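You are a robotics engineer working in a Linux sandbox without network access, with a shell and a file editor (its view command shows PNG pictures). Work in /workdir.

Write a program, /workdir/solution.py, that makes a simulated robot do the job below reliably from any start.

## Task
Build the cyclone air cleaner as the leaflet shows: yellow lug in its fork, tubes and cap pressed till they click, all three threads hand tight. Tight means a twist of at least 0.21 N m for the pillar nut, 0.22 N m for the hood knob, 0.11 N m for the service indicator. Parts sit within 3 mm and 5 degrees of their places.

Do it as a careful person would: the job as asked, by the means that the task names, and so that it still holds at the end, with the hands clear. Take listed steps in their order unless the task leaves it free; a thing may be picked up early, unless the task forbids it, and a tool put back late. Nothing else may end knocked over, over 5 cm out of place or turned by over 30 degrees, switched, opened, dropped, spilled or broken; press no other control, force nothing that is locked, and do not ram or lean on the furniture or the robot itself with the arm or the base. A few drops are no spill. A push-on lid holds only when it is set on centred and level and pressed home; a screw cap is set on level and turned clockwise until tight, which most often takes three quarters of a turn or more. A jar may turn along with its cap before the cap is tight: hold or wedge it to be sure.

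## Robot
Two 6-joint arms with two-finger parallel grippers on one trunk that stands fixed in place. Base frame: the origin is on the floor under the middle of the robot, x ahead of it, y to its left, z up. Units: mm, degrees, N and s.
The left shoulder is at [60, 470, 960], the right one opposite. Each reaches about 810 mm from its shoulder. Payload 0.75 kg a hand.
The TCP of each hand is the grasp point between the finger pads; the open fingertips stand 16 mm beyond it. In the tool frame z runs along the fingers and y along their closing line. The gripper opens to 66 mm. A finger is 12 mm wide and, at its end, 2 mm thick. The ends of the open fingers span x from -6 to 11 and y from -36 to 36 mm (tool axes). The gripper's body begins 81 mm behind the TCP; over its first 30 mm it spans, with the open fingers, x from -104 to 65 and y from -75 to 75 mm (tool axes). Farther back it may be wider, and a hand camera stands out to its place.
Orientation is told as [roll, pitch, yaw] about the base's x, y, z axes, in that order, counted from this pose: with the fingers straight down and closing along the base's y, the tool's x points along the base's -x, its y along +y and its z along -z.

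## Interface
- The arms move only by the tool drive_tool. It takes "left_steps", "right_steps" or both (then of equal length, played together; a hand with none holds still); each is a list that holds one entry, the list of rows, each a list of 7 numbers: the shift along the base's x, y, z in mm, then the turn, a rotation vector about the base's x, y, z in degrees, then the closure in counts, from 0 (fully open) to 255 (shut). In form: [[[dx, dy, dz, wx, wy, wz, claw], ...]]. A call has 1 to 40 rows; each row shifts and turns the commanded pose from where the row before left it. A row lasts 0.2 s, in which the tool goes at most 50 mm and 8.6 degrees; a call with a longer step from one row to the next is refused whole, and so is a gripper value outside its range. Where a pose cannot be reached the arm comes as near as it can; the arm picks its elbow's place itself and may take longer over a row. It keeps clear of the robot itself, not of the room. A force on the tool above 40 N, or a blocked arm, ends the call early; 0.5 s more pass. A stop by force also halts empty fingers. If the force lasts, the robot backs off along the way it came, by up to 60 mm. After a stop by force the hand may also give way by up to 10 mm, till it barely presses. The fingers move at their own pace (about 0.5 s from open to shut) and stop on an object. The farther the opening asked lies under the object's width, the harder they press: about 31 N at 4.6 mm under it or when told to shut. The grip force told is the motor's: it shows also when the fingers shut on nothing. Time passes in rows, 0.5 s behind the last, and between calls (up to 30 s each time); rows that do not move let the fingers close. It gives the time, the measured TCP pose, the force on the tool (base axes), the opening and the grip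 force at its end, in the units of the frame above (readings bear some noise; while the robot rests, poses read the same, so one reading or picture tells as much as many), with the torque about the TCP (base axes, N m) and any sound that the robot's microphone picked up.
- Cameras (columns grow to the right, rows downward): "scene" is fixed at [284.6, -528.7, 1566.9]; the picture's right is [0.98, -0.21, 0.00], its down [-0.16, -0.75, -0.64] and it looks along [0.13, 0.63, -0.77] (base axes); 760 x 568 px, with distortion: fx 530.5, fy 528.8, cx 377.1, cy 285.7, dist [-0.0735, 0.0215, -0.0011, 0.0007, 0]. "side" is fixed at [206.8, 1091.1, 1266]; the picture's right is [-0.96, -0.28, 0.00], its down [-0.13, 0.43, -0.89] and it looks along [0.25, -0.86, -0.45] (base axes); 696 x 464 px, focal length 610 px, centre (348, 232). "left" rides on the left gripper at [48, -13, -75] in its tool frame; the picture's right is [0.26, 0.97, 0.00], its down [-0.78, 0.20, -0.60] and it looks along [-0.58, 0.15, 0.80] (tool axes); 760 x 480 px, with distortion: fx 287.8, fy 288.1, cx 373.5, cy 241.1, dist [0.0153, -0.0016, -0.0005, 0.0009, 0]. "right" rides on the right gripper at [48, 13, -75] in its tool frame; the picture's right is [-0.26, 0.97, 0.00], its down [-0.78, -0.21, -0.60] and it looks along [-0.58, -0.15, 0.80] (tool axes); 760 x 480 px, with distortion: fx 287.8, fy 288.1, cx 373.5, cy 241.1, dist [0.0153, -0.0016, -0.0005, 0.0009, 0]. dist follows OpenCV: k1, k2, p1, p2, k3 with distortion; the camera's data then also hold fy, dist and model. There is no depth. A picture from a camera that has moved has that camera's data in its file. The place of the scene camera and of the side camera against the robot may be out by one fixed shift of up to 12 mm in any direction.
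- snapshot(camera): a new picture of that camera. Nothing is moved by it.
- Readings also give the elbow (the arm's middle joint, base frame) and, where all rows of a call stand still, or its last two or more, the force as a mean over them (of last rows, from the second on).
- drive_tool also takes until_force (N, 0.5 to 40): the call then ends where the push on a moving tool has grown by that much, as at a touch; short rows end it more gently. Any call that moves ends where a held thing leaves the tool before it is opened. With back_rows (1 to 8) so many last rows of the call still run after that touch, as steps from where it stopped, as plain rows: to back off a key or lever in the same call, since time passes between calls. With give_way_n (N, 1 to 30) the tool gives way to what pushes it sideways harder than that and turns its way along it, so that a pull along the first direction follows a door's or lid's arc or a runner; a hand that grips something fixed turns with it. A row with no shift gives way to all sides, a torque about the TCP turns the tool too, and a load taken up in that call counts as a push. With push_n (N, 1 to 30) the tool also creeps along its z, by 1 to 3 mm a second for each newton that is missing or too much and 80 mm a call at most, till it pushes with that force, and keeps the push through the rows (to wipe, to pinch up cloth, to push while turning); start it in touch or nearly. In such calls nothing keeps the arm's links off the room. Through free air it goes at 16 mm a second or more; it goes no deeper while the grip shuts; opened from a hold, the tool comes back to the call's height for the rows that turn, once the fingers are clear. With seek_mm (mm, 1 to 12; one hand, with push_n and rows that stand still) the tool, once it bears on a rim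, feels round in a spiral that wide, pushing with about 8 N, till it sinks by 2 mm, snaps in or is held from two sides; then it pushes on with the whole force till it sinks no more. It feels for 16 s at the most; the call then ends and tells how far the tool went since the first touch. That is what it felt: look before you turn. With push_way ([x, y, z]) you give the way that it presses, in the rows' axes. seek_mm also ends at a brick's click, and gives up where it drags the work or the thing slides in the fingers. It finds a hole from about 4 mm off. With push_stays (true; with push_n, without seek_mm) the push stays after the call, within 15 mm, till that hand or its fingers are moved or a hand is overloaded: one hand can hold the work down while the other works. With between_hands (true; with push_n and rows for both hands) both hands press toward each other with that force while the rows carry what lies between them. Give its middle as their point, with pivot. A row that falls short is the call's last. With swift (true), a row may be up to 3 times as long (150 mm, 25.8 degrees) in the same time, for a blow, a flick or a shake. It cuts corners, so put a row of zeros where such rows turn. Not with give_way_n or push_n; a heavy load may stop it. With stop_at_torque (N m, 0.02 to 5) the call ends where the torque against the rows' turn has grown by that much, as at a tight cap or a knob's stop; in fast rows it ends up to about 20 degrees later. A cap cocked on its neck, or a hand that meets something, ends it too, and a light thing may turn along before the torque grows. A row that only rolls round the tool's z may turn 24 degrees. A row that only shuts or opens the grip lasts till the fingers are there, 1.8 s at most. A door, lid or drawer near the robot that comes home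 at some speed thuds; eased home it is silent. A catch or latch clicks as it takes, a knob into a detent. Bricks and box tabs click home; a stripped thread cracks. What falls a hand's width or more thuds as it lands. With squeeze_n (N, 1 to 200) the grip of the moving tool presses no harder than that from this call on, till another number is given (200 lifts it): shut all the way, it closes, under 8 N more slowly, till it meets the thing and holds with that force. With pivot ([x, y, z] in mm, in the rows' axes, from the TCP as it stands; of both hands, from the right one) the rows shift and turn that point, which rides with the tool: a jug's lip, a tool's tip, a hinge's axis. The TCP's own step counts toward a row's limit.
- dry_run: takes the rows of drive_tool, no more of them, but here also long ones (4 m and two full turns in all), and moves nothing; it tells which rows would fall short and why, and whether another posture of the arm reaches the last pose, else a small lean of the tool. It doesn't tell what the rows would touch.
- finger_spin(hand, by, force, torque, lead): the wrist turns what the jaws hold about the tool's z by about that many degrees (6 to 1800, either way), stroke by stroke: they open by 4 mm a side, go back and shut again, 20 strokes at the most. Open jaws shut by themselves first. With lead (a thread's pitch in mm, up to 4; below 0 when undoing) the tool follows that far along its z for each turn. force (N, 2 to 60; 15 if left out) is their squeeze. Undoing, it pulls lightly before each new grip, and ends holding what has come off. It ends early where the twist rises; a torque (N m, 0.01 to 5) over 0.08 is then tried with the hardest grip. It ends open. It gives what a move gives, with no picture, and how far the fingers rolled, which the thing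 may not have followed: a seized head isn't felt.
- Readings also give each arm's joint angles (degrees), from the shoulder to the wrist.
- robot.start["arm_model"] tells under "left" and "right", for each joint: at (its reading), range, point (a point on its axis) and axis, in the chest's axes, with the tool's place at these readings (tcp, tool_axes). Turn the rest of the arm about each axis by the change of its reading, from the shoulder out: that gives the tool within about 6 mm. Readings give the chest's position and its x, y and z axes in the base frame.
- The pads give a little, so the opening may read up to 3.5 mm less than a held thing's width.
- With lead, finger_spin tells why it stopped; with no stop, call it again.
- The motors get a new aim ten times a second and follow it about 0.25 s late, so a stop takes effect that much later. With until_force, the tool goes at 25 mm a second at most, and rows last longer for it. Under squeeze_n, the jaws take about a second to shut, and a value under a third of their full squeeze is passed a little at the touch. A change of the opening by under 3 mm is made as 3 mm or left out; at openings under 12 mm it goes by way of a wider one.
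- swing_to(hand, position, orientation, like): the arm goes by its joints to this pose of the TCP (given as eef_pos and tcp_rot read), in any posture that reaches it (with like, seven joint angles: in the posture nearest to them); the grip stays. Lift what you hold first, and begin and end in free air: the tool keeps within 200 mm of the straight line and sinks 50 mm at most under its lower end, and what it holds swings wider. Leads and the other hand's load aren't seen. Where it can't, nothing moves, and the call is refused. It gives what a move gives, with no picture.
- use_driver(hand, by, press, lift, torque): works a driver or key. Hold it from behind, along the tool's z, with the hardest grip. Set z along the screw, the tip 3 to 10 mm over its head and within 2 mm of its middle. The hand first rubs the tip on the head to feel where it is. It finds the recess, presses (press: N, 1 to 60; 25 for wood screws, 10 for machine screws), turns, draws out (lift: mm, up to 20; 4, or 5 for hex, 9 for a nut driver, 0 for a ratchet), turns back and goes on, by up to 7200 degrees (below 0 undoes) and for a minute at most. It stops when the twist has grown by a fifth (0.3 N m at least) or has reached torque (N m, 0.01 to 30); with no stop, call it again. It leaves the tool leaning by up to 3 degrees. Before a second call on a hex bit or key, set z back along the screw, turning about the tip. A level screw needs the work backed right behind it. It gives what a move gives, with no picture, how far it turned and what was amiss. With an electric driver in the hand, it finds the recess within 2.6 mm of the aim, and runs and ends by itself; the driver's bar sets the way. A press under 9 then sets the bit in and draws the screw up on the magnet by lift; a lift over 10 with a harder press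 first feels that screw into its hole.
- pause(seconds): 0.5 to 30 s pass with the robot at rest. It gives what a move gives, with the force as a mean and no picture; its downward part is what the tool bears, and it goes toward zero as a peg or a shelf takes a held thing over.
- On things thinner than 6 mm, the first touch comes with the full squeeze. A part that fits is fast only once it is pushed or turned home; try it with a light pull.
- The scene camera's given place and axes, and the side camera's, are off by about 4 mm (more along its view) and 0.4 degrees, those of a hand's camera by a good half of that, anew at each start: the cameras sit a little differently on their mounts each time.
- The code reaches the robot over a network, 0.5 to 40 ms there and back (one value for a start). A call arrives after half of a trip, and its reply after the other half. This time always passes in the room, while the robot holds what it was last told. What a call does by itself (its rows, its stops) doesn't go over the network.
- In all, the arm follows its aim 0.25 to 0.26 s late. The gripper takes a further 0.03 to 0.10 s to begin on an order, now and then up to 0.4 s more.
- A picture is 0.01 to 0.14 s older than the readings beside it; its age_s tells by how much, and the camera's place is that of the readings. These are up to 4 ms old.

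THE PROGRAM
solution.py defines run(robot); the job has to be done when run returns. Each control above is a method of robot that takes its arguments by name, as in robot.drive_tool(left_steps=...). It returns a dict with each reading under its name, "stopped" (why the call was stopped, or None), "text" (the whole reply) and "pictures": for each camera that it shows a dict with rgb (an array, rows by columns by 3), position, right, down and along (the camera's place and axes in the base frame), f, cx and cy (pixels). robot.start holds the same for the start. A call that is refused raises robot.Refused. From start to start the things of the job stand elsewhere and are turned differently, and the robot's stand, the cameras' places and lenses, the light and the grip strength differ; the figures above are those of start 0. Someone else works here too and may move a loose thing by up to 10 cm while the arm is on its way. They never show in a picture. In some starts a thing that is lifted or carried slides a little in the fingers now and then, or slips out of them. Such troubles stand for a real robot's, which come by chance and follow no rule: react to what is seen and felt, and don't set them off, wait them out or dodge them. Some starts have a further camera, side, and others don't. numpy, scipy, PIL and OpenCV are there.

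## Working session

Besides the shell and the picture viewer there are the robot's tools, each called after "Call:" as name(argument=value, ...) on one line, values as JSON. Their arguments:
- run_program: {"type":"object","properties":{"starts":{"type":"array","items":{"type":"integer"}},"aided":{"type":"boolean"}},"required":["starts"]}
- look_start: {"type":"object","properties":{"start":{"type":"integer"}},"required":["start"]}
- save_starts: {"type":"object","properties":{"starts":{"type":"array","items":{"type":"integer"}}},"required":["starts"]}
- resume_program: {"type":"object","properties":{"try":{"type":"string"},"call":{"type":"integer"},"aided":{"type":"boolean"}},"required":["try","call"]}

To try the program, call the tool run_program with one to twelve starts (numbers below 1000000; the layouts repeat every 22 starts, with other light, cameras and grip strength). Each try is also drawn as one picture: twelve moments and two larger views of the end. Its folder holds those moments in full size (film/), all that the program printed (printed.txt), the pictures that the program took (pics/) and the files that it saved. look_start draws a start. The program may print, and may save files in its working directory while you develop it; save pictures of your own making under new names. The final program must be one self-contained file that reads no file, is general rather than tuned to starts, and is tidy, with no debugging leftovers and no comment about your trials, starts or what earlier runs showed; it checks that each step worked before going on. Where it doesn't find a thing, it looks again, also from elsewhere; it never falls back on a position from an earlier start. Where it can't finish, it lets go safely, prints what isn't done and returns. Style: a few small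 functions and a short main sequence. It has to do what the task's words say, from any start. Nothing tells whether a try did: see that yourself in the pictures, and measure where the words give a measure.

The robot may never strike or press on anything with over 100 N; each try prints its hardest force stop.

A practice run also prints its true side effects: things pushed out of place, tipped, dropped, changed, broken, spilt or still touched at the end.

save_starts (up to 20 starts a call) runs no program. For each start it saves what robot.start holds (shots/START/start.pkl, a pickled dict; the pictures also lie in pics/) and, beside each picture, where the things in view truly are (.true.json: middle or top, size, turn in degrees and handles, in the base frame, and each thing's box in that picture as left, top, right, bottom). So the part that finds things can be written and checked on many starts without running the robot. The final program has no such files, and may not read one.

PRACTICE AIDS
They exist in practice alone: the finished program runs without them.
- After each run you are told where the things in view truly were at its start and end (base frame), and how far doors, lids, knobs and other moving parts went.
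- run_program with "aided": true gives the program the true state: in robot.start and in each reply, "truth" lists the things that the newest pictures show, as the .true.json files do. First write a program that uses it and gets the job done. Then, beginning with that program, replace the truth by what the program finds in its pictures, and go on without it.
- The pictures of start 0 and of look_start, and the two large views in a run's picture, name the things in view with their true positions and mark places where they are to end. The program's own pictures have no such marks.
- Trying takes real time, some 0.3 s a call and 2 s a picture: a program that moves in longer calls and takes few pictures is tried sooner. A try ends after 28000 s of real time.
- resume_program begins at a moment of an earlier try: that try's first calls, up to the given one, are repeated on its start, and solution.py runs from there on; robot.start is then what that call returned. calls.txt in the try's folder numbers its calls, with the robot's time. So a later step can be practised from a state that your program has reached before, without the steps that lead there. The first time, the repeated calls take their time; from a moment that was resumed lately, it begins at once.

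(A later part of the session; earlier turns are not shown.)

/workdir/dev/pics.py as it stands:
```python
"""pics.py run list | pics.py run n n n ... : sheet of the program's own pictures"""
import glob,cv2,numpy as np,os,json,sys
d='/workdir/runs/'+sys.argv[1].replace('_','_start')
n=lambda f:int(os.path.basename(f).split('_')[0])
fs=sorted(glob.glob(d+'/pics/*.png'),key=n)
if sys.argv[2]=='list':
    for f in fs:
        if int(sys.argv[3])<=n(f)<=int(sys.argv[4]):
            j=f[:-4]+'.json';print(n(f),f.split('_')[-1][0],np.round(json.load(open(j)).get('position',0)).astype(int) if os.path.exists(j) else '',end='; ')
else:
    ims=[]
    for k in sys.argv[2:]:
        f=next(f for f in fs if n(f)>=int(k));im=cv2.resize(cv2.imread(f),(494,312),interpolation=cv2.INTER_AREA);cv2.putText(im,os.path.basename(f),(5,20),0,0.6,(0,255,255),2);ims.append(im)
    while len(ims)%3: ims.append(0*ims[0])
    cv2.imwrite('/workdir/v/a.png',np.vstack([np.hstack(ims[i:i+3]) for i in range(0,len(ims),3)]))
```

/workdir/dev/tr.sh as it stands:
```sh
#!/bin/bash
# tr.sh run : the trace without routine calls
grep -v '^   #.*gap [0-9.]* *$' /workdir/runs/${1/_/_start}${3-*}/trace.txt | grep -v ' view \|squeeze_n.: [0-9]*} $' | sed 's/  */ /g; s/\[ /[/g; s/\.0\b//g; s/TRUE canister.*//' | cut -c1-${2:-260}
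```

```bash
cd /workdir/dev; ./tr.sh 052_68 | grep -n -i -B3 -A14 "hood" | cut -c1-200 | tail -70; cat src/40_arm*
```

```text
19-tube [334.6 -23.2 754.3] tilt 88.9 yaw 134.6 q 0.35
20-PULL cost 4.4 [-121.2 70. ] sway 0 ['safety element']
21-PARK safety element [345.6 282.7 769.7] tilt 0 yaw -0 q 0.52 left cost 4.3 lean 0 skew 0 ends 0 [496. 408. 740.7] tilt 0
--
317- pressed 32 [-1.9 1.1 17.3] -0.8 snap
318- follow head q 0.62 [0. 0.1 -0.9]
319-SEATED? tube [420.8 287.8 877.1] tilt 0.1 yaw 172.2 q 0.72 [-1.1 -0.3 -0.6 0. -0.1 0. ] TRUE tube [411, 291, 877] yaw -142 tilt 0
320:=== STEP hood 1180 cpu 257
321:FETCH hood [623.9 -68.3 758.7] tilt 0 yaw 0.7 q 0.66 cost inf lean 0
322:PARK hood [623.9 -68.3 758.7] tilt 0 yaw 0.7 q 0.66 right cost 6.3 lean 38 skew 0 ends 0 [424.1 -48.6 758.7] tilt 0
323: hover q 0.68 [0.7 -0.4 -1. ] TRUE hood [615, -65, 758] yaw -90 tilt 0
324- gap 34.2 grasp off [-0.6 0.2 -1.6 0. 0.1 0.3]
325- #1190 1420s swing r p [612.6 -71.9 863.7] F [-2. -2. -1.] Mz 0 gap 0 {'stopped': 'stopped (right hand): the held thing left the tool; the commanded pose is now the measured one', 'stopped (right 
326:TROUBLE the hood slipped out of the fingers
327:SEARCH hood [625.1 -69.3 758.9] tilt 0.2 yaw -2.3 q 0.65 TRUE hood [615, -66, 758] yaw -85 tilt 0
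328:FETCH hood [625.1 -69.3 758.9] tilt 0.2 yaw -2.3 q 0.65 cost inf lean 0
329:PARK hood [625.1 -69.3 758.9] tilt 0.2 yaw -2.3 q 0.65 right cost 6.3 lean 38 skew 0 ends 0 [424.1 -48.6 758.7] tilt 0
330: hover q 0.71 [-0.2 -0.4 -1.2] TRUE hood [615, -66, 758] yaw -85 tilt 0
331- gap 34.2 grasp off [-0.2 -0.2 -0.4 0.2 0.1 0.1]
332:in hand q 0.56 0.57 [-0.1 0.1 -0.5 -0. -0. 0. ] [-0.1 0.1 -0.5 -0. -0.1 0. ] hood [427.1 -47. 822. ] tilt 0.9 yaw 90.1 q 0.56 TRUE hood [417, -45, 821] yaw 8 tilt 1
333- down [-1. 0.6 0.4 0.4 0.3 0.3] [-5. -2.2 2.2]
334:FETCH hood [423.2 -48.1 777. ] tilt 0.5 yaw 90.3 q 0.65 cost 0.5 lean 20
335: hover q 0.68 [-0.2 -0.4 -1.7] TRUE hood [414, -46, 776] yaw 8 tilt 0
336- gap 32.7 grasp off [1.2 -0. -0.1 0.1 0.2 0. ]
337- inland [45. 0. 50.] gain 29
338:in hand q 0.68 0.68 [-0.6 0.3 0.5 -0. -0. 0. ] [-0.6 0.3 0.6 -0. 0. 0. ] hood [469.4 280.4 997.8] tilt 0.5 yaw 122.1 q 0.68 TRUE hood [460, 283, 997] yaw 40 tilt 0
339- follow head q 0.00 [0. 0. 0.]
340- lowered [0.8 0.1 0.5 -0.1 -0.4 -0.2] wanted -5 [-10.1 4.5 15.1] 32.7
341- follow head q 0.43 [0.3 0.1 -0.3]
342:SEATED? hood [467.4 281.7 914.5] tilt 0.1 yaw 171.8 q 0.70 [-0.4 -0.2 0.9 0.1 0.1 -0. ] TRUE hood [458, 284, 914] yaw 40 tilt 0
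343-=== STEP knob 1261 cpu 260
344-FETCH knob [513.6 -316.4 759.5] tilt 33.1 yaw 4.1 q 0.44 cost inf lean 0
345-PARK knob [513.6 -316.4 759.5] tilt 33.1 yaw 4.1 q 0.44 right cost 4.5 lean 30 skew 0 ends 0 [388. 108. 740.7] tilt 0
346- flips 0.26 0.06 0.07
347- hover q 0.26 [-5.1 3.6 -0.2] TRUE knob [499, -308, 751] yaw -15 tilt 0
348-FETCH knob [508.5 -312.7 759.3] tilt 28 yaw 0.2 q 0.44 cost inf lean 0
349-PARK knob [508.5 -312.7 759.3] tilt 28 yaw 0.2 q 0.44 right cost 4.5 lean 30 skew 0 ends 0 [388. 108. 740.7] tilt 0
350- flips 0.26 0.07 0.05
351- hover q 0.26 [-0.1 -0.2 -0.3] TRUE knob [499, -308, 751] yaw -15 tilt 0
352- gap 35 grasp off [-0.5 -0.1 -0.3 0.2 0.2 -0.1]
353-in hand q 0.12 0.19 [1.1 -0.1 0.1 -0. 0.1 0. ] [-3. -0.2 8. 0.1 -9.9 0.1] knob [391.3 116.8 794.4] tilt 11.2 yaw -69.2 q 0.19 TRUE knob [381, 119, 792] yaw -77 tilt 25
354- flip in hand 0.19 0.07
355- flip in hand 0.19 0.06
356- down [1.6 2.6 4.1 0.6 -0.2 -0. ] [-3.1 -4. 3.9]
--
362-in hand q 0.44 0.47 [0. 0.1 0.5 -0. -0.2 -0. ] [-0.7 0.3 1.2 -0.1 -1.4 -0. ] knob [468.1 281. 990.2] tilt 0.4 yaw 31.8 q 0.44 TRUE knob [459, 284, 989] yaw 21 tilt 2
363- flip in hand 0.44 0.16
364- flip in hand 0.44 0.06
365: follow hood q 0.72 [-0.5 0.3 0. ]
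366- lowered [-0.7 -0.4 1.4 -0.1 -0.1 -0.2] wanted -3 [-4.7 1.5 11.3] 35
367- catch -0.1 [0.2 -0.2 -7.1]
368: follow hood q 0.71 [0.7 -0.2 0. ]
369-SEATED? knob [466.2 281.8 950.3] tilt 0.1 yaw 171.8 q 0.60 [-1.3 -0. 0.7 0. 0.1 0. ] TRUE knob [457, 285, 949] yaw 143 tilt 0
370- follow knob q 0.60 [-0.6 0.1 0. ]
371- stroke 8 4 13 9 5 6 3 3 2 4 7 8 13 6 8 6 [-2.9 -0.1 3.6] 33.4 TRUE knob [457, 285, 949] yaw 143 tilt 0
372- follow knob q 0.55 [-1.4 0.7 0. ]
373- stroke 2 3 6 6 3 4 1 7 8 6 8 6 5 [-4. 1.3 4. ] 34.6 TRUE knob [455, 285, 948] yaw -172 tilt 0
374- follow knob q 0.58 [-1. 0.3 -0. ]
375- stroke 8 5 6 7 9 7 5 4 3 7 10 5 4 [-2.2 1.5 2.7] 34.6 TRUE knob [455, 286, 947] yaw -122 tilt 0
376- follow knob q 0.56 [-0.3 0.1 0. ]
377- stroke 5 5 9 4 3 8 9 6 6 5 7 8 3 [-1.3 0.7 1.4] 34.6 TRUE knob [454, 286, 946] yaw -74 tilt 0
378- follow knob q 0.57 [-0.7 0.5 0. ]
379- stroke 6 5 8 6 7 4 3 6 5 5 7 5 5 [0.4 -0.4 2.7] 33.8 TRUE knob [453, 286, 945] yaw -25 tilt 0
380- follow knob q 0.59 [-1.3 0.5 0. ]
381- stroke 4 4 1 4 6 5 2 4 5 6 7 6 3 [-2.5 1.5 1. ] 34.2 TRUE knob [452, 287, 944] yaw 24 tilt 0
382- follow knob q 0.54 [-0.8 0.2 0. ]
383- tight 42 [3.5 -1.1 1.5] 34.6 
384: follow hood q 0.74 [-0.2 -0.1 -0. ]
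385-SEATED? knob [460. 284.2 943.6] tilt 0 yaw 171.8 q 0.69 [-1.2 0.1 0.9 0. 0. -0. ] TRUE knob [451, 287, 943] yaw 53 tilt 0
386-DONE


# ---------------------------------------------------------------- arms

def gravity(side, q, load=0.0):
    """Joint torques (N m) from the weight of the arm and of a load (kg)."""
    upper, fore, wrist, tool = links(side, q)
    axes = jacobian(side, q)[3:].T
    joints = np.array([frame[:3, 3] for frame in (upper, upper, fore, wrist, wrist, wrist)])
    masses = ((1, 0.8, joints[1:3].mean(0)), (2, 0.7, joints[2:4].mean(0)),
              (5, 0.9, apply(tool, [-5, 0, -110])[0]), (5, load, tool[:3, 3]))
    return sum((np.arange(6) <= last) * kg * (np.cross(at - joints, -0.00981 * UP) * axes).sum(1)
               for last, kg, at in masses)


class Arm:
    """One arm. `read` is what the motors tell, `q` the true joint angles, `aim` what the motors were told."""

    def __init__(self, robot, name):
        self.robot, self.name = robot, name
        self.side = 1 if name == "right" else -1
        self.error, self.gain = np.zeros(12), np.ones(3)
        self.slack = np.zeros((3, 6))
        self.claw, self.load = 0.0, 0.0
        self.held, self.grasp, self.taken_at, self.heard = None, None, None, ""
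        self.home = inverse(self.side, outward(self.side, (270, -520 * self.side, 1080)))[0]
        self.update(robot.start)
        self.aim = self.read

    @property
    def offset(self):
        return self.error[:6]

    @property
    def mount(self):
        return moved(twist(MOUNTS[self.name]), self.error[6:])

    @property
    def q(self):
        return self.read + self.offset

    @property
    def pose(self):
        return forward(self.side, self.q)

    def update(self, reply):
        told = {key[len(self.name) + 1:]: value for key, value in reply.items() if key.startswith(self.name)}
        rough = np.delete(told["joint angles"], 2)
        tool = shift(told["eef_pos"])
        tool[:3, :3] = Rotation.from_euler("xyz", told["tcp_rot"], degrees=True).as_matrix()
        weight = np.array([1, 1, 1, 2, 2, 2])
        miss = between(forward(self.side, rough), tool @ DOWN) * weight
        slope = jacobian(self.side, rough) * weight[:, None]
        self.read = rough + np.linalg.solve(slope.T @ slope + 4 * np.eye(6), slope.T @ miss)
        self.gap = told["finger_gap"]
        self.force, self.twist = np.array(told.get("mean force", told["wrist_force"])), told["moment"][2]
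        self.reply, self.heard = reply, self.heard + str(reply.get("heard") or "")
        return reply

    def friction(self, q, push=0):
        """Middle and half width of the band within which each joint rests off its aim while the tool pushes down."""
        torque = gravity(self.side, q, self.load - push / 9.81)
        band = abs(torque) * [0, 0.085, 0.05, 0.1, 0.1, 0] + [0.14, 0.12, 0.18, 0.13, 0.18, 0.14]
        return torque * [0, 0.15, 0.135, 0.7, 0.5, 0], band

    def within_reach(self, pose):
        """The pose, drawn in level towards the shoulder as far as the reach demands."""
        wrist = pose[:3, 3] - HAND * pose[:3, 2] - shoulder(self.side)
        excess = norm(wrist[:2]) - np.sqrt(max(REACH ** 2 - wrist[2] ** 2, 0))
        return shift(-max(excess, 0) * unit(wrist * [1, 1, 0])) @ pose

    def backed_off(self, pose, distance):
        return self.within_reach(pose @ shift(0, 0, -distance))

    def raised(self, q, rise):
        lifted = inverse(self.side, self.within_reach(shift(rise * UP) @ forward(self.side, q)))[0]
        return np.clip(q + wrap(lifted - q), JOINT_LOW, JOINT_HIGH)

    def swing(self, q):
        """Go by the joints to these true angles; a move that is refused is made in halves."""
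        aim = q - self.offset - self.friction(q)[0]
        pose = forward(self.side, aim)
        angles = Rotation.from_matrix((pose @ DOWN)[:3, :3]).as_euler("xyz", degrees=True)
        try:
            self.update(self.robot.swing_to(hand=self.name, position=pose[:3, 3].tolist(), orientation=angles.tolist(),
                                            like=np.insert(aim, 2, 0).tolist()))
            self.aim = aim
        except self.robot.Refused as refusal:
            note('refused', self.aim, aim)  # DEV
            if abs(aim - self.aim).max() < 5:
                raise Trouble(f"the {self.name} arm can't get there") from refusal
            self.swing((self.q + q) / 2)
            self.swing(q)
        self.check_load()

    def check_load(self):
        """A part is lost once the fingers have shut further than it is wide; the nut may still hang by its pillar."""
        if self.held and self.gap < (3 if self.held.kind == "nut" else 12):
            lost, self.held, self.load, self.aim = self.held, None, 0, self.read
            lost.pose, lost.quality = self.pose @ self.grasp, 0
            self.grip(66)
            raise Trouble(f"the {lost.kind} slipped out of the fingers")

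    def send(self, aims, **options):
        """Drive through a list of joint aims. Where the robot changed the aim by itself, it is set anew."""
        rows = []
        for a, b in itertools.pairwise(forward(self.side, [self.aim, *aims])):
            step = between(a, b)
            only_roll = np.allclose(a[:, 2:], b[:, 2:])
            pieces = int(max(norm(step[:3]) / 48, norm(step[3:]) / (23 if only_roll else 8.3))) + 1
            rows += [[*(step / pieces).tolist(), self.claw]] * pieces
        for first in range(0, len(rows), 40):
            self.update(self.robot.drive_tool(**{self.name + "_steps": [rows[first:first + 40]]}, **options))
            if self.reply["stopped"] or "out of reach" in self.reply["text"]:
                self.swing(self.q)
                return False
        self.aim = aims[-1]
        return True

    def glide(self, goal, step=30, learn=0.0):
        """Move straight to a pose, leading each joint that has to turn by its friction; learn from what is left over."""
        start, q = self.pose, self.q
        way = between(start, goal)
        count = int(max(norm(way[:3]) / step, norm(way[3:]) / 6, 2)) + 1
        anchor, sense, aims = q, np.zeros(6, int), []
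        for i in range(count):
            q = q + wrap(inverse(self.side, moved(start, way * (i + 1) / count), np.sign(q[4]))[0] - q)
            moving = abs(q - anchor) > [0.07, 0.07, 0.1, 0.25, 0.15, 0.4]
            sense, anchor = np.where(moving, np.sign(q - anchor), sense).astype(int), np.where(moving, q, anchor)
            sag, band = self.friction(q)
            aims.append(q - self.offset - sag + sense * band + self.slack[sense, range(6)])
        arrived = self.send(aims)
        self.slack[sense, range(6)] += learn * arrived * np.clip(q - self.q, -0.5, 0.5) * abs(sense) * ramp(q[2], 25, 65)
        return arrived

    def settle(self, goal, within=1.0, step=30):
        """Glide through free air to a pose and correct until the tool is there; returns how far off it still is."""
        within *= 1 + ramp(inverse(self.side, goal)[0][2], 55, 25)
        for attempt in range(10):
            arrived = self.glide(goal, step, learn=0.2)
            off = norm(between(self.pose, goal) * [1, 1, 0.5, 0.7, 0.7, 0.3])
            if off < within * (1 + attempt / 10) or not arrived or norm(self.force) > 20:
                break
        return off

    def press(self, force):
        """Lean straight down on what lies under the tool, by aiming each joint as far as it will give."""
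        aim = self.read - self.friction(self.q, force)[0]
        self.send([*np.linspace(self.aim, aim, 5)[1:], aim, aim])

    def roll(self, angle):
        """Turn the tool about the line between its pads; clockwise from above for a positive angle."""
        turns = turn("z", np.linspace(0, angle, int(abs(angle) / 8.2) + 2)[1:])
        aims = inverse(self.side, forward(self.side, self.aim) @ shift(PAD) @ turns @ shift(-PAD))[0]
        return self.send(aims)

    def grip(self, gap, **options):
        self.claw = float(np.clip(255 * (1 - gap / 66), 0, 255))
        self.send([self.aim], **options)

    def rest(self, seconds=0.5):
        self.update(self.robot.pause(seconds=seconds))

    def look(self):
        self.rest()
        return View(self, self.robot.snapshot(camera=self.name)["pictures"][self.name])
```

```bash
cd /workdir/runs; cat 053_start135/printed.txt | cut -c1-200; cat 053_start135/pics/1131_left.json | head -c 900; echo; sed -n 1105,1135p 053_start135/calls.txt | cut -c1-200 | tr '\n' ';'; cd ../dev; for r in 137 140 144; do echo; echo == $r; cat /workdir/runs/053_start$r/printed.txt | cut -c1-160; done; python pics.py 053_137 list 1125 1240; cat src/70_plan*
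```

```text
Trouble: the hood has shifted in the fingers.
Trouble: the head is nowhere to be seen.
Trouble: the head is nowhere to be seen.
Trouble: the head is nowhere to be seen.
Trouble: the head is nowhere to be seen.
Trouble: the head is nowhere to be seen.
Trouble: the head is nowhere to be seen.
Not done: hood, knob.
{"position": [435.7, 250.5, 1050.5], "right": [-0.1624, 0.9818, -0.0976], "down": [0.3859, 0.1543, 0.9096], "along": [0.9081, 0.1101, -0.404], "f": 287.8, "cx": 373.5, "cy": 241.1, "fy": 288.1, "dist": [0.0153, -0.0016, -0.0005, 0.0009, 0], "model": "radial", "age_s": 0.028}
1105 1337.5 s drive_tool;1106 1338.6 s pause;1107 1338.6 s snapshot;1108 1339.8 s drive_tool;1109 1341.0 s drive_tool;1110 1342.2 s drive_tool;1111 1343.3 s drive_tool;1112 1344.5 s drive_tool;1113 1345.6 s drive_tool;1114 1346.7 s drive_tool;1115 1347.8 s drive_tool;1116 1349.0 s drive_tool;1117 1350.1 s drive_tool;1118 1351.1 s pause;1119 1351.2 s snapshot;1120 1352.6 s drive_tool;1121 1353.5 s swing_to;1122 1355.0 s swing_to;1123 1355.9 s swing_to;1124 1356.9 s pause;1125 1356.9 s snapshot;1126 1358.1 s drive_tool;1127 1361.0 s drive_tool;1128 1361.9 s drive_tool;1129 1363.2 s drive_tool;1130 1364.6 s drive_tool;1131 1366.2 s swing_to;1132 1367.2 s pause;1133 1367.2 s snapshot;1134 1369.9 s swing_to;1135 1371.0 s pause;
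== 137
Trouble: the hood slipped out of the fingers.
Trouble: the hood has shifted in the fingers.
Trouble: the hood is nowhere to be seen.
Trouble: the hood is nowhere to be seen.
Trouble: the hood is nowhere to be seen.
Trouble: the hood is nowhere to be seen.
Trouble: the hood is nowhere to be seen.
Not done: hood, knob.

== 140
Trouble: the hood has shifted in the fingers.
The air cleaner is built.

== 144
Trouble: the hood slipped out of the fingers.
The air cleaner is built.
1136 r [ 350 -144 1071]; 1139 r [ 508 -266 1019]; 1143 r [ 257  -19 1020]; 1146 r [ 285 -307  938]; 1150 l [340  24 946]; 1162 l [ 417  370 1057]; 1174 l [ 416  374 1037]; 1182 l [ 412  369 1039]; 1194 l [ 415  376 1037]; 1203 l [ 413  370 1035]; 1210 l [530  99 872]; 1218 l [ 372  181 1090]; 1221 l [ 363  489 1074]; 1224 l [ 558  499 1092]; 1227 l [494 149 969]; 1230 l [ 464  144 1007]; 1234 l [359 182 841]; 1239 l [589 277 971]; 

# ---------------------------------------------------------------- choosing grips and places

PALM = grid((-104, 65), (-75, 75), [-81], [1])
SKEWS = (0, -12, 12, -24, 24, -36, 36, -48, 48)
LEANS = (0, 10, 20, 30, 38, 45, 52, 60, 75, 90, 105, 120, 135)


@dataclass
class Hold:
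    """How a kind of part is gripped: the pads' height for a grip along and across its axis, its width there, and
    how far the hand may lean off the axis."""
    along: float
    across: float
    width: float
    lean: float
    weight: float = 0
    squeeze: float = 200


HOLDS = {"cap": Hold(7.5, 8, 48.6, 45), "indicator": Hold(30, 28, 26, 135), "safety element": Hold(46, 38, 52, 135, 0.04),
         "main element": Hold(74, 77, 34, 52, 0.15), "washer": Hold(0, 0, 30, 38, squeeze=10),
         "nut": Hold(18, 12, 30, 135, 0.1), "head": Hold(72, 72, 26, 52, 0.15), "tube": Hold(34, 32, 27, 135),
         "hood": Hold(27, 28, 36, 52, 0.08), "knob": Hold(11, 11, 36, 135)}


@dataclass(order=True)
class Move:
    """A way to carry a part: the arm, the tool's pose in the part's frame, the part's pose at the end, and the angle
    by which the closing fingers have to turn the part."""
    cost: float = np.inf
    part: Part = field(default=None, compare=False)
    arm: Arm = field(default=None, compare=False)
    grip: np.ndarray = field(default=None, compare=False)
    goal: np.ndarray = field(default=None, compare=False)
    skew: float = 0


def pinch(kind, lean):
    """The tool's pose in a part's frame that pinches it across its axis, leaning off the axis by an angle."""
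    tips = 0.5 + 5 * (abs(np.sin(np.radians(lean))) + abs(np.cos(np.radians(lean))))
    height = HOLDS[kind].along if abs(lean) < 25 else HOLDS[kind].across
    deeper = 3 * ramp(abs(90 - abs(lean)), 45, 25)
    return shift(0, 0, max(height, tips)) @ turn("y", lean) @ DOWN @ shift(deeper * UP - PAD)


def grips(part, most):
    """The grips that lean off the part's axis by so much at most; beyond 90 degrees, also those from end to end."""
    found = [pinch(part.kind, lean) for lean in sorted({*LEANS, *np.negative(LEANS)}, key=abs) if abs(lean) <= most]
    if most > 90 and part.height < 50:
        found += [shift(0, 0, part.height / 2) @ turn("x", side) @ shift(-PAD) for side in (-90, 90)]
    return found


def grip_width(part, grip):
    return part.height if abs(grip[2, 1]) > 0.7 else HOLDS[part.kind].width


def opening(part, grip, skew=0):
    return min(66, grip_width(part, grip) + 11 + 0.6 * abs(skew))


def skewed(part, grip, skew):
    """The part's pose after it has been turned on the bench about the spot that the pads grip."""
    spot = apply(part.pose @ grip, PAD)[0]
    return shift(spot) @ turn("z", skew) @ shift(-spot) @ part.pose


def pose_cost(bench, arm, poses, gap=None, *ignored, margin=0):
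    """How awkward tool poses are; with a gap given, also how cramped they and the way into them are."""
    cost = (tilt(-poses) / 60) ** 2 + (poses[..., 2, 1] / 0.2) ** 2
    cost[(cost > 8) | ((poses[..., 2, :] @ PALM.T).min(-1) < bench.level + 2)] = np.inf
    if np.isfinite(cost).any():
        cost[cost < 9] += strain(arm, poses[cost < 9])[1]
    if gap is not None and np.isfinite(cost).any():
        room = bench.hand_rooms(arm, poses[np.isfinite(cost)], gap, *ignored, limit=12).min(0) - margin
        cost[np.isfinite(cost)] += np.where(room > -3.5, 5 * np.exp(-room.clip(-4) / 3), np.inf)
    if gap is not None and np.isfinite(cost).any():
        approach = apply(poses[np.isfinite(cost)], hand_points(0)[1] - 50 * UP)
        cost[np.isfinite(cost)] += 12 * ramp(bench.room(approach, *ignored, limit=10).min(-1), 10, 0)
    return cost


def hands(bench, part):
    return list(itertools.product(bench.arms, grips(part, HOLDS[part.kind].lean)))


def taking_costs(bench, part, *ignored, skews=SKEWS):
    """What it costs to take a part, for each arm and grip, each skew and each turn about the part's axis."""
    skews = skews if abs(part.pose[2, 2]) < 0.5 and part.height < 50 else [0]

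    def costs(arm, grip, skew):
        poses = skewed(part, grip, skew) @ SPINS @ grip
        missed = sum(4 * ramp(norm((poses - miss) * [1, 1, 1, 0.02], axis=(1, 2)), 0.9, 0) for miss in part.misses)
        odd = abs(skew) / 3 + 3 * abs(grip[2, 1])
        return pose_cost(bench, arm, poses, opening(part, grip, skew), part, *ignored) + missed + odd

    return np.array([[costs(arm, grip, skew) for skew in skews] for arm, grip in hands(bench, part)])


def fitting_costs(bench, part, step):
    """What it costs to set a part in, for each arm and grip and each turn; on a thread, the wrist needs room to turn."""
    costs = np.full((len(hands(bench, part)), len(SPINS)), np.inf)
    for k, grip in enumerate(grips(part, step.lean)):
        poses = step.seat(bench) @ SPINS @ grip
        q, arriving = strain(bench.left, shift(step.above * UP) @ poses)
        wound = 0 if step.lean else 9 * ramp(q[:, 5], 80, 30)
        margin = 4 if part.kind == "tube" else 0
        costs[k] = pose_cost(bench, bench.left, poses, opening(part, grip), part, margin=margin) + arriving / 2 + wound
    return costs


def fitting_move(bench, part, step):
    """The best way for the left arm to carry a part straight to its seat; only the head has to arrive in one turn."""
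    costs = taking_costs(bench, part, skews=[0])[:, 0, :, None] + fitting_costs(bench, part, step)[:, None]
    if part.kind == "head":
        costs[:, ~np.eye(len(SPINS), dtype=bool)] = np.inf
    hand, i, j = np.unravel_index(costs.argmin(), costs.shape)
    arm, grip = hands(bench, part)[hand]
    return Move(costs.min(), part, arm, SPINS[i] @ grip, step.seat(bench) @ SPINS[j] @ inv(SPINS[i]))


def free_spots(bench, part, radius):
    """Well-spread spots on the bench or the rack where a part can be set down, and what speaks against each."""
    rack, spots = bench.part("rack"), grid(range(220, 760, 12), range(-420, 760, 12), [bench.level])
    inset = ((apply(inv(rack.pose), spots)[:, None, :2] - bench.area) * [[1], [-1]]).min((1, 2))
    deck = apply(rack.pose, grid([0], [54] if radius > 40 else (6, 32, 58, 84, 110), [18]))
    inside = inset > 25 + radius / 2
    spots, brink = np.vstack([spots[inside], deck]), np.r_[ramp(inset[inside], 90, 30), np.zeros(len(deck))]
    column, on_rack = spots[:, None] + np.outer((2, 15, 40), UP), spots[:, 2] > bench.level + 9
    room = np.where(on_rack, *(bench.room(column, part, ground, limit=150).min(1) for ground in (rack, None))) - radius
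    for ghost in bench.reserved:
        room = np.minimum(room, ghost.distance(spots * [1, 1, 0] + (bench.level + 2) * UP) - radius)
    tower = norm((spots - bench.part("canister").middle)[:, :2], axis=1) - radius
    cost, chosen = 0.5 * on_rack + 1.5 * brink + 2 * ramp(room, 45, 8) + 1.5 * ramp(tower, 180, 100), []
    for k in np.argsort(cost + abs(spots[:, 1]) / 150):
        if room[k] > 8 and (norm(spots[chosen] - spots[k], axis=1) > 24 + abs(spots[k, 1]) / 6).all():
            chosen.append(k)
    return spots[chosen], cost[chosen]


def resting_places(bench, part):
    """Poses in which a part can wait, standing or lying, and the toll for a stop in each."""
    places, tolls = [], []
    if part.kind != "indicator":
        spots, cost = free_spots(bench, part, part.radius)
        places, tolls = [shift(spots)], [cost + 2 * (part.kind == "tube")]
    if part.kind in ("tube", "nut", "indicator", "knob"):
        lean, height = next(way for way in RESTING[part.kind] if way[0] % 180)
        spots, cost = free_spots(bench, part, min(part.size, 46))
        lying = SPINS[::2] @ placed(part.kind, (0, 0, height), 0, lean).pose
        places.append((shift(spots)[:, None] @ lying).reshape(-1, 4, 4))
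        tolls.append(np.repeat(cost, len(lying)))
    return np.concatenate(places), np.concatenate(tolls) + 3


def hop_costs(first, costs, tolls, extra=0):
    """The least cost between one end of a part's journey and each resting place, with up to two stops between them."""
    least = (costs + first).min(1) + extra
    for _ in range(2):
        least = np.minimum(least, (costs + (costs + (least + tolls)[:, None]).min(0)).min(1))
    return least


def parking_move(bench, part, for_long=False):
    """The first move of the cheapest journey to a part's seat on which it is set down and taken anew at least once.

    Resting places are only checked for room once they turn out to lie on that journey.
    """
    step = next(step for step in bench.steps[len(bench.fitted):] if step.kind == part.kind)
    options, (places, tolls) = hands(bench, part), resting_places(bench, part)
    taking, last = taking_costs(bench, part), fitting_costs(bench, part, step).min(1)
    if last.min() > 9:
        last[:len(grips(part, step.lean))] = 5
    turns = np.stack([pose_cost(bench, arm, places[:, None] @ (SPINS @ grip)) for arm, grip in options], 1)
    first, endwise = taking.min((1, 2)), [1.5 * abs(grip[2, 1]) for _, grip in options]
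    unchecked = np.ones(len(places), bool)
    lingering = 9 * for_long * ramp(norm(places[:, :3, 3] - bench.relay, axis=1) - part.size, 170, 80)
    while len(places):
        costs = turns.min(2) + endwise
        onward = tolls + hop_costs(last, costs, tolls)
        through = hop_costs(first, costs, tolls, lingering) + onward
        batch = [k for k in np.argsort(through) if unchecked[k] and through[k] < through.min() + 0.5][:12]
        if not batch:
            costs += first + (onward + lingering)[:, None]
            place, hand = np.unravel_index(costs.argmin(), costs.shape)
            (arm, grip), (skew, i) = options[hand], divmod(taking[hand].argmin(), len(SPINS))
            goal = places[place] @ SPINS[turns[place, hand].argmin()] @ inv(SPINS[i])
            return Move(costs.min(), part, arm, SPINS[i] @ grip, goal, SKEWS[skew])
        for hand, (arm, grip) in enumerate(options):
            turns[batch, hand] = pose_cost(bench, arm, places[batch, None] @ (SPINS @ grip), opening(part, grip), part)
        unchecked[batch] = False
    return Move()
```

```bash
cd /workdir/dev; python pics.py 053_137 1130 1140 1150 1162 1174 1184 1203 1210 1218
```

```text
(no output)
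```

View /workdir/v/a.png

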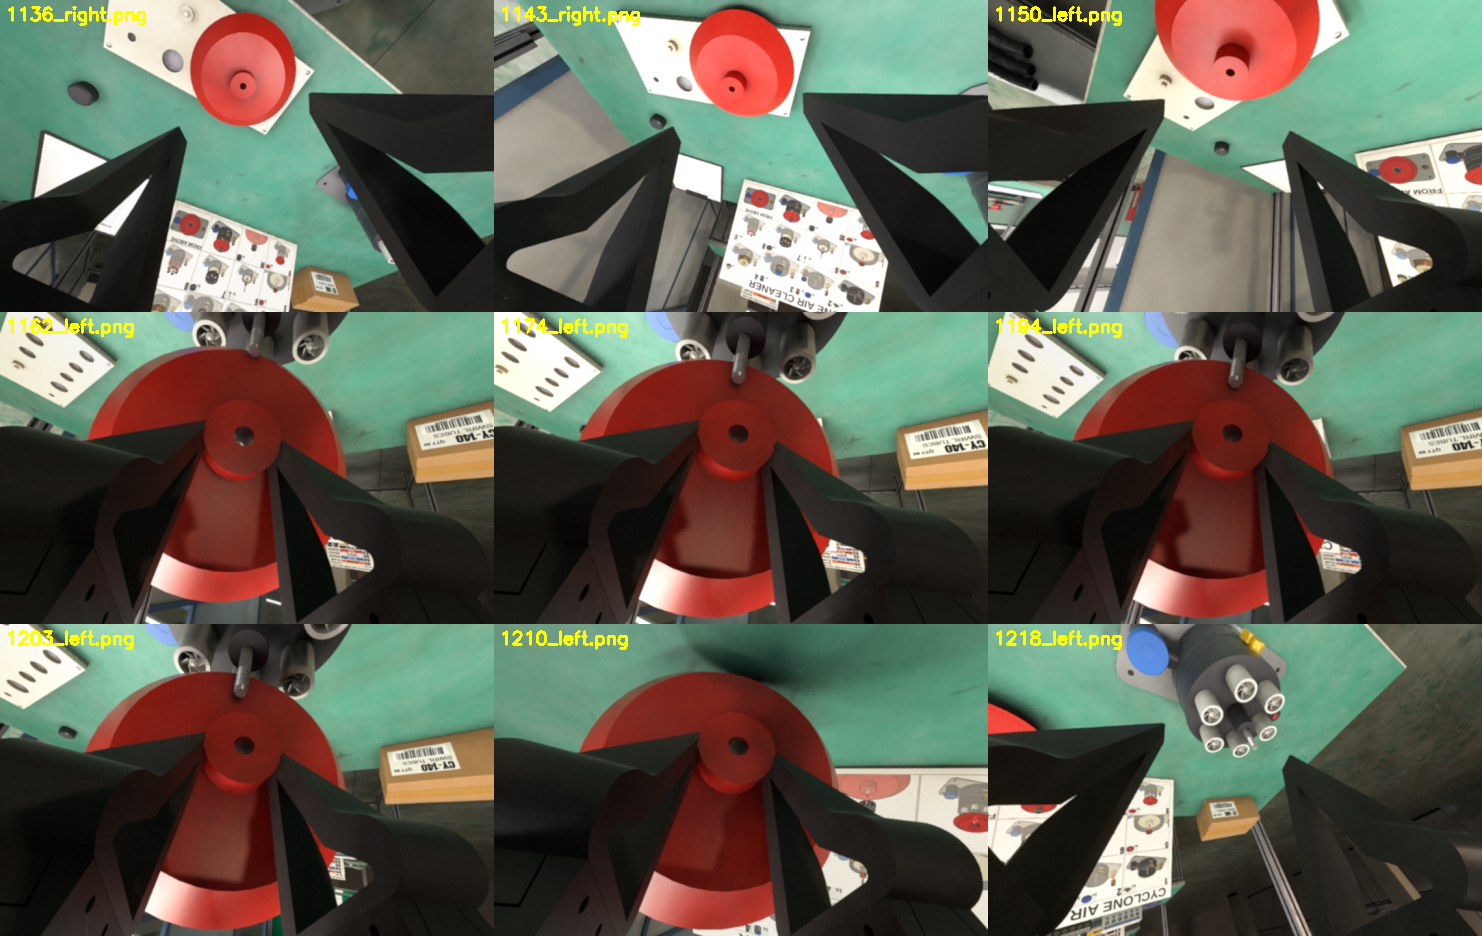

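```bash
cd /workdir/runs; sed -n 1054,1084p 053_start135/calls.txt | tr '\n' ';'; echo; echo; grep snapshot 053_start137/calls.txt | tail -75 | head -30 | awk '{printf "%s ",$1}'; echo; ls 053_start135/film 053_start137/film | tr '\n' ' '; cd ../dev; for r in /workdir/runs/052_start*; do n=$(basename $r | sed 's/_start/_/'); echo -n "$n: "; ./tr.sh $n | sed -n '/STEP hood/,/STEP knob/p' | grep -E "inland|in hand" | cut -c1-24 | tr '\n' '|'; echo; done
```

```text
1054 1282.1 s swing_to;1055 1283.2 s pause;1056 1283.2 s snapshot;1057 1284.2 s drive_tool;1058 1285.5 s drive_tool;1059 1286.6 s drive_tool;1060 1287.8 s drive_tool;1061 1289.3 s drive_tool;1062 1290.5 s drive_tool;1063 1292.2 s drive_tool;1064 1293.6 s swing_to;1065 1295.1 s swing_to;1066 1296.1 s pause;1067 1296.1 s snapshot;1068 1297.3 s drive_tool;1069 1298.5 s drive_tool;1070 1299.6 s drive_tool;1071 1300.8 s drive_tool;1072 1301.9 s drive_tool;1073 1303.0 s drive_tool;1074 1304.2 s drive_tool;1075 1305.3 s drive_tool;1076 1306.4 s drive_tool;1077 1307.6 s drive_tool;1078 1308.7 s drive_tool;1079 1309.8 s drive_tool;1080 1311.2 s drive_tool;1081 1312.3 s drive_tool;1082 1313.3 s pause;1083 1313.3 s snapshot;1084 1314.6 s drive_tool;

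1312 1315 1318 1322 1325 1330 1333 1336 1339 1342 1345 1348 1351 1354 1357 1360 1363 1367 1370 1373 1376 1379 1382 1385 1388 1391 1394 1398 1401 1406 
053_start135/film: 00_0s.png 01_45s.png 02_109s.png 03_175s.png 04_257s.png 05_392s.png 06_539s.png 07_780s.png 08_912s.png 09_1122s.png 10_1311s.png 11_1616s.png  053_start137/film: 00_0s.png 01_48s.png 02_123s.png 03_177s.png 04_284s.png 05_434s.png 06_660s.png 07_858s.png 08_1056s.png 09_1234s.png 10_1517s.png 11_1862s.png 052_106: in hand q 0.70 0.70 [-0.|in hand q 0.49 0.50 [-0.|in hand q 0.71 0.72 [-0.|
052_112: in hand q 0.58 0.59 [-1.| inland [45. 0. 50.] gai|in hand q 0.65 0.65 [-0.|
052_113: in hand q 0.64 0.64 [-0.|in hand q 0.58 0.58 [-0.|
052_114: in hand q 0.52 0.54 [-0.| inland [45. 0. 50.] gai|in hand q 0.64 0.65 [-1.|
052_115: in hand q 0.66 0.67 [-0.| inland [45. 0. 50.] gai|in hand q 0.70 0.70 [-0.|
052_116: in hand q 0.69 0.69 [-0.| inland [42.3 15.4 50. ]|in hand q 0.66 0.67 [-2.|
052_117: in hand q 0.60 0.60 [-0.|in hand q 0.58 0.59 [-1.|
052_118: in hand q 0.59 0.61 [0.2|in hand q 0.64 0.63 [0.3|in hand q 0.57 0.62 [2.2|
052_119: in hand q 0.64 0.64 [-0.| inland [42.3 15.4 50. ]|in hand q 0.67 0.67 [-0.|
052_120: in hand q 0.64 0.65 [-0.|in hand q 0.64 0.63 [-0.|
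052_121: in hand q 0.63 0.64 [-0.| inland [42.3 15.4 50. ]|in hand q 0.55 0.58 [1.6|in hand q 0.57 0.57 [0.1|
052_68: in hand q 0.56 0.57 [-0.| inland [45. 0. 50.] gai|in hand q 0.68 0.68 [-0.|
```

```bash
cd /workdir/dev; cat ed.py; cat mk.py; cat job.py; cat tr.sh; cat src/55_find*
```

```text
def sub(f,*prs):
    import glob
    f=(glob.glob('/workdir/dev/src/'+f+'*')+[f])[0];s=open(f).read()
    for a,b in zip(prs[::2],prs[1::2]):
        if isinstance(a,tuple):
            assert s.count(a[0])==1,(f,a[0],s.count(a[0]));i=s.index(a[0]);j=s.index(a[1],i) if a[1] else len(s);s=s[:i]+b+s[j:]
        else:
            assert s.count(a)==1,(f,a,s.count(a));s=s.replace(a,b)
    open(f,'w').write(s)
"""mk.py main.py [run call]: dev build, optionally with the state to resume from"""
import sys,glob,pickle,zlib,base64
src=''.join(open(f).read() for f in sorted(glob.glob('/workdir/dev/src/*.py')))
open('/workdir/dev/lib.py','w').write(src+'\ndef note(*a): print(*a)\ndef tell(p): return "%s %s tilt %.1f q %.2f"%(p.kind,p.middle,tilt(p.pose),p.quality)\ndef true(*a): return ""\n')
s=src+open('/workdir/dev/dbg.py').read()+'\n'+open('/workdir/dev/'+sys.argv[1]).read()
if len(sys.argv)>2:
    L=pickle.load(open(glob.glob(f'/workdir/runs/{sys.argv[2]}*/log.pkl')[0],'rb'));c=max(k for k in L['states'] if k<=int(sys.argv[3]));print('resume at call',c)
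    s+='\nRESUME = %r\n'%base64.b64encode(zlib.compress(pickle.dumps((c,L['states'][c],L['base']))))
open('/workdir/solution.py','w').write(s)
def main(b):
    if not b.fitted:
        persist(pull_closer, b); order_tubes(b); persist(gather, b)
    order_tubes(b)
    for number in range(len(b.fitted), UNTIL or len(STEPS)):
        note('=== STEP', STEPS[number].kind, b.left.robot.n, 'cpu %d' % time.process_time())
        if len(b.fitted) < number: return print('GAVE UP')
        if not persist(build, b, number): print('NOT DONE', STEPS[number].kind)
    for arm in b.arms: b.go_home(arm)
    note('DONE'); print('DONE')
UNTIL = None
#!/bin/bash
# tr.sh run : the trace without routine calls
grep -v '^   #.*gap [0-9.]* *$' /workdir/runs/${1/_/_start}${3-*}/trace.txt | grep -v ' view \|squeeze_n.: [0-9]*} $' | sed 's/  */ /g; s/\[ /[/g; s/\.0\b//g; s/TRUE canister.*//' | cut -c1-${2:-260}


# ---------------------------------------------------------------- finding parts

CELL, LAYERS = 3, np.array([4, 14, 24, 46, 62, 84])
# The ways in which a part may rest: its tilt and the height of its middle over the bench.
RESTING = {"cap": [(0, 7)], "safety element": [(0, 29), (90, 26)],
           "nut": [(97, 8), (0, 58), (109, 21)], "indicator": [(90, 14), (0, 33), (180, 24)],
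           "washer": [(0, 3), (0, 24)], "knob": [(0, 11), (0, 28), (90, 18), (180, 11)],
           "tube": [(90, 13.5), (0, 23), (0, 33), (180, 23)]}


def placed(kind, middle, yaw=0, lean=0):
    part = Part(kind, shift(middle) @ turn("z", yaw) @ turn("y", lean))
    part.pose = part.pose @ shift(0, 0, -part.height / 2)
    return part


def best_views(views, part, others, count=5):
    """The views that show the part largest and least hidden."""
    def worth(view):
        points = part.middle + 0.5 * part.size * grid((-1, 0, 1), (-1, 0, 1), (0.2,))
        far = norm(points - view.eye, axis=1)
        clear = cast(others, view.eye, unit(points - view.eye))[0] > far - 5
        return (view.shows(points) & clear).mean() ** 2 * (view.eye[2] - part.middle[2]) / far.mean() ** 2

    return sorted(views, key=worth, reverse=True)[:count]


def novelty(part, views, known):
    """A factor that is low where most of the edges that a part was fitted to belong to known parts."""
    merits, shared = [[1e-6]], [[0]]
    for view in views:
        points, normals, _, merit, _ = edges(view, part, known, 1)
        a, b = (cast(known, view.eye, unit(points + side * unit(normals) - view.eye))[1] for side in (-2.5, 2.5))
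        merits.append(merit)
        shared.append(a != b)
    return 1 - 0.8 * ramp(np.average(np.concatenate(shared), weights=np.concatenate(merits)), 0.3, 0.7)


def tubes_on(rack, views, known):
    """Likely poses of a tube that lies on the rack; both have the same colour, so only edges tell."""
    spots = apply(rack.pose, grid(range(-54, 55, 18), range(-126, 127, 18), [31.5]))
    views = best_views(views, rack, [], 4)
    fits = sorted((fit(placed("tube", spot, yaw, 90), views, [rack], reaches=(9, 5, 2))
                   for spot in spots for yaw in range(0, 180, 30)), key=lambda tube: tube.quality)[-150:]
    return sorted(fits, key=lambda tube: tube.quality * novelty(tube, views, known))[-10:]


def disc(radius):
    return cv2.getStructuringElement(cv2.MORPH_ELLIPSE, (2 * (radius // CELL) + 1,) * 2)


class Chart:
    """The colours that the views agree on, in level layers over the whole bench or a stretch of it."""

    def __init__(self, views, level, low, high, whole=None):
        self.views, self.level, self.low = views, level, np.array(low)
        self.cells = np.moveaxis(np.mgrid[low[0]:high[0]:CELL, low[1]:high[1]:CELL], 0, -1)
        self.layers = []
        for z in level + LAYERS:
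            points = np.dstack([self.cells, np.full(self.cells.shape[:2], z)])
            total, count = 0, 1e-3
            for view in views:
                pixels, drop = view.project(points), view.eye[2] - z
                weight = sample(view.free, pixels) * (drop / norm(points - view.eye, axis=-1)) ** 5 * 300 / drop
                weight = weight[..., None].astype(np.float32)
                total, count = total + weight * view.colours(sample(view.smooth, pixels)), count + weight
            self.layers.append(np.moveaxis(total / count, -1, 0).copy())
        if whole:
            self.bench = whole.at(whole.bench, self.cells)
        else:
            bare = cv2.morphologyEx(np.uint8(self.layers[0][GREEN] > 0.5), cv2.MORPH_OPEN, disc(5))
            self.bench = cv2.fillConvexPoly(0 * bare, cv2.convexHull(cv2.findNonZero(bare)), 1)

    def at(self, image, points):
        return sample(image, (points[..., 1::-1] - self.low[::-1]) / CELL)

    def clutter(self, known):
        """Cells under large things that are no known parts."""
        covered = self.layers[0][GREEN] < 0.25
        for part in known:
            eyes = np.c_[self.cells.reshape(-1, 2), np.full(covered.size, self.level + 300)]
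            covered &= cast([part], eyes, -UP)[1].reshape(covered.shape) == GREEN
        return cv2.morphologyEx(np.uint8(covered), cv2.MORPH_OPEN, disc(48))

    def likeness(self, part):
        """For each cell, how much the chart there looks like this part, which stands over the origin."""
        steps = np.arange(-(part.size // CELL) - 4, part.size // CELL + 5) * CELL
        depth, colour = (v.reshape(len(steps), -1) for v in cast([part], grid(steps, steps, [200]), -UP))
        layer = abs(np.minimum(depth, 200)[..., None] + LAYERS - 195).argmin(-1)
        total, count = 0, 0
        for k, c in {*zip(layer.ravel(), colour.ravel())}:
            inner = (layer == k) & (colour == c)
            if c not in (GREEN, HOLE):
                around = cv2.dilate(np.uint8(inner), np.ones((7, 7))) * (colour == GREEN)
                kernel, share = inner / inner.sum() - 0.6 * around / max(around.sum(), 1), np.sqrt(inner.sum())
                total, count = total + share * cv2.filter2D(self.layers[k][c], -1, kernel), count + share
        return total / count

    def guesses(self, kind, lean, height, known, count):
        """The likeliest places and turns of a part that rests in one way."""
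        yaws = np.arange(0, 360, 15) if lean % 180 or kind in ("rack", "canister", "head") else np.zeros(1)
        maps = np.array([self.likeness(placed(kind, (0, 0, height), yaw, lean)) for yaw in yaws])
        middles = np.dstack([self.cells, np.full(maps.shape[1:], self.level + height)])
        maps *= cv2.dilate(self.bench, disc(6)) * (1 - self.clutter(known) if kind in RESTING else 1)
        maps *= np.minimum(*(norm(self.cells - shoulder(side)[:2], axis=-1) for side in (-1, 1))) < 790
        for part in known:
            near = norm(middles - part.middle, axis=-1) < part.size
            maps[:, near] *= part.distance(middles[near] + 2 * UP) > -4
        for _ in range(count):
            k, *cell = np.unravel_index(maps.argmax(), maps.shape)
            guess = placed(kind, middles[*cell], yaws[k], lean)
            if maps[k, *cell] < 0.08:
                return
            yield guess
            maps[np.multiply.outer(abs(wrap(yaws - yaws[k])) < 50, norm(middles - guess.middle, axis=-1) < 14)] = 0

    def fits(self, guesses, known, reaches):
        """Fits from these guesses that can stand where they are, best first.

        It counts against a fit that it is tipped, and against a tube that it lies by a sheet of paper.
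        """
        white = (self.layers[0][PALE] - self.layers[0][DARK]).clip(0)
        paper, fits = cv2.blur(self.clutter(known) * white, (25, 25)), []
        for guess in guesses:
            views = best_views(self.views, guess, known)
            for tipping in (1,) if guess.kind in ("rack", "canister") else (0.1, 25):
                part = fit(guess, views, known, (20, 20, 6, tipping, tipping, 30), reaches=reaches)
                tipped = min(abs(tilt(part.pose) - lean) for lean in (0, 90, 97, 180))
                part.quality *= 1 - 0.08 * ramp(tipped, 1, 5) - self.at(paper, part.middle) * (part.kind == "tube")
                if part.quality > 0.12 and stands_free(part, known, self.level):
                    part.quality *= novelty(part, views, known)
                    fits.append(part)
        return sorted(fits, key=lambda part: -part.quality - 0.02 * part.pose[2, 2])

    def find(self, kind, known, count=1):
        """The parts of a kind that fit the pictures best and do not overlap known parts."""
        ways = RESTING.get(kind, [(0, Part(kind, None).height / 2)])
        guesses = [guess for lean, height in ways
                   for guess in self.guesses(kind, lean, height, known, 4 + (6 + 4 * count) * (lean % 180 > 0))]
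        for rack in (part for part in known if part.kind == "rack"):
            over = [guess for guess in guesses if rack.distance(np.r_[guess.middle[:2], self.level + 5]) < 5]
            guesses += [Part(kind, shift(0, 0, self.level + 18 - guess.lowest) @ guess.pose) for guess in over]
            if kind in ("tube", "indicator", "nut"):
                guesses += [Part(kind, rack.pose @ shift(x, y, 10)) for x, y in rack.solids[1:9, :2]]
        return self.choose(guesses, known, count)

    def choose(self, guesses, known, count=1):
        likely, found = [], []
        for part in self.fits(guesses, known, (8, 5, 3, 1.5, 1)):
            if len(likely) < count + 4 and all(norm(part.middle - other.middle) > 20 for other in likely):
                likely.append(part)
        for part in self.fits([twin for part in likely for twin in look_alikes(part)], known, (6, 3, 2, 1)):
            if len(found) < count and stands_free(part, found, self.level):
                found.append(grounded(part, self.level))
        return found


def grounded(part, level):
    """The part, lifted or lowered onto the bench or the rack if it was fitted only a little off them."""
    for deck in (level, level + 18):
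        if abs(part.lowest - deck) < 3.5:
            part.pose = shift(0, 0, deck - part.lowest) @ part.pose
    return part


def stands_free(part, others, level):
    """Whether a part can be where it was fitted: on or near the bench, and not inside anything."""
    rims = part.rims
    core = np.vstack([rims, (rims + part.middle) / 2]) if part.kind in ("tube", "knob") else rims
    foot = rims[rims[:, 2] < part.lowest + 3]
    foot = foot + 5 * UP + 3 * unit((part.middle - foot) * [1, 1, 0.01])
    inside = any(norm(part.middle - other.middle) < (21 if other.kind == part.kind else 10)
                 or (other.distance(core) < -2.5).mean() > 0.08 or (other.distance(foot) < -3).mean() > 0.5
                 for other in others)
    return -5 < part.lowest - level < 34 and not inside


def flips(part):
    """The part turned end for end, if it then looks much the same."""
    changes = [turn("z", 180)] if part.kind in ("canister", "rack") else []
    if part.kind in ("tube", "knob"):
        changes = [shift(0, 0, part.height + along) @ turn("y", 180) for along in (-3, 3)]
    return [Part(part.kind, part.pose @ change) for change in changes]


def look_alikes(part):
    """A part in its pose, in nearby ones, and flipped."""
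    yaws = (0, -9, -4, 4, 9) if part.kind in RESTING and tilt(part.pose) > 45 else (0,)
    return [Part(part.kind, moved(part.pose, [0, 0, 0, 0, 0, yaw])) for yaw in yaws] + flips(part)


def rightly_turned(part, views, others):
    """The part; if it is the head, turned by up to a twelfth of a turn to where its holes are seen."""
    if part.kind != "head":
        return part
    seen = max((fit(Part("head", part.pose @ turn("z", yaw)), views, others, (4, 4, 3, 0.5, 0.5, 12), reaches=(6, 4, 2, 1))
                for yaw in range(-24, 25, 12)), key=lambda head: head.quality)
    return Part("head", part.pose @ turn("z", between(part.pose, seen.pose)[5]))


def lug_votes(head, views, others):
    """For each sixth of a turn, how much the views speak for the head's lug being there."""
    spots = apply(head.pose @ turn("z", np.arange(0, 360, 60)), grid((-3, 3), (-74, -78), (17.5,))).reshape(-1, 3)
    votes = np.zeros(len(spots))
    for view in views:
        clear = cast([head, *others], view.eye, unit(spots - view.eye))[0] > norm(spots - view.eye, axis=1) - 2
        yellow = view.colours(sample(view.smooth, view.project(spots)))[:, YELLOW]
        votes = votes + (view.shows(spots) & clear) * (yellow - 0.2)
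    return votes.reshape(6, -1).mean(1)
```

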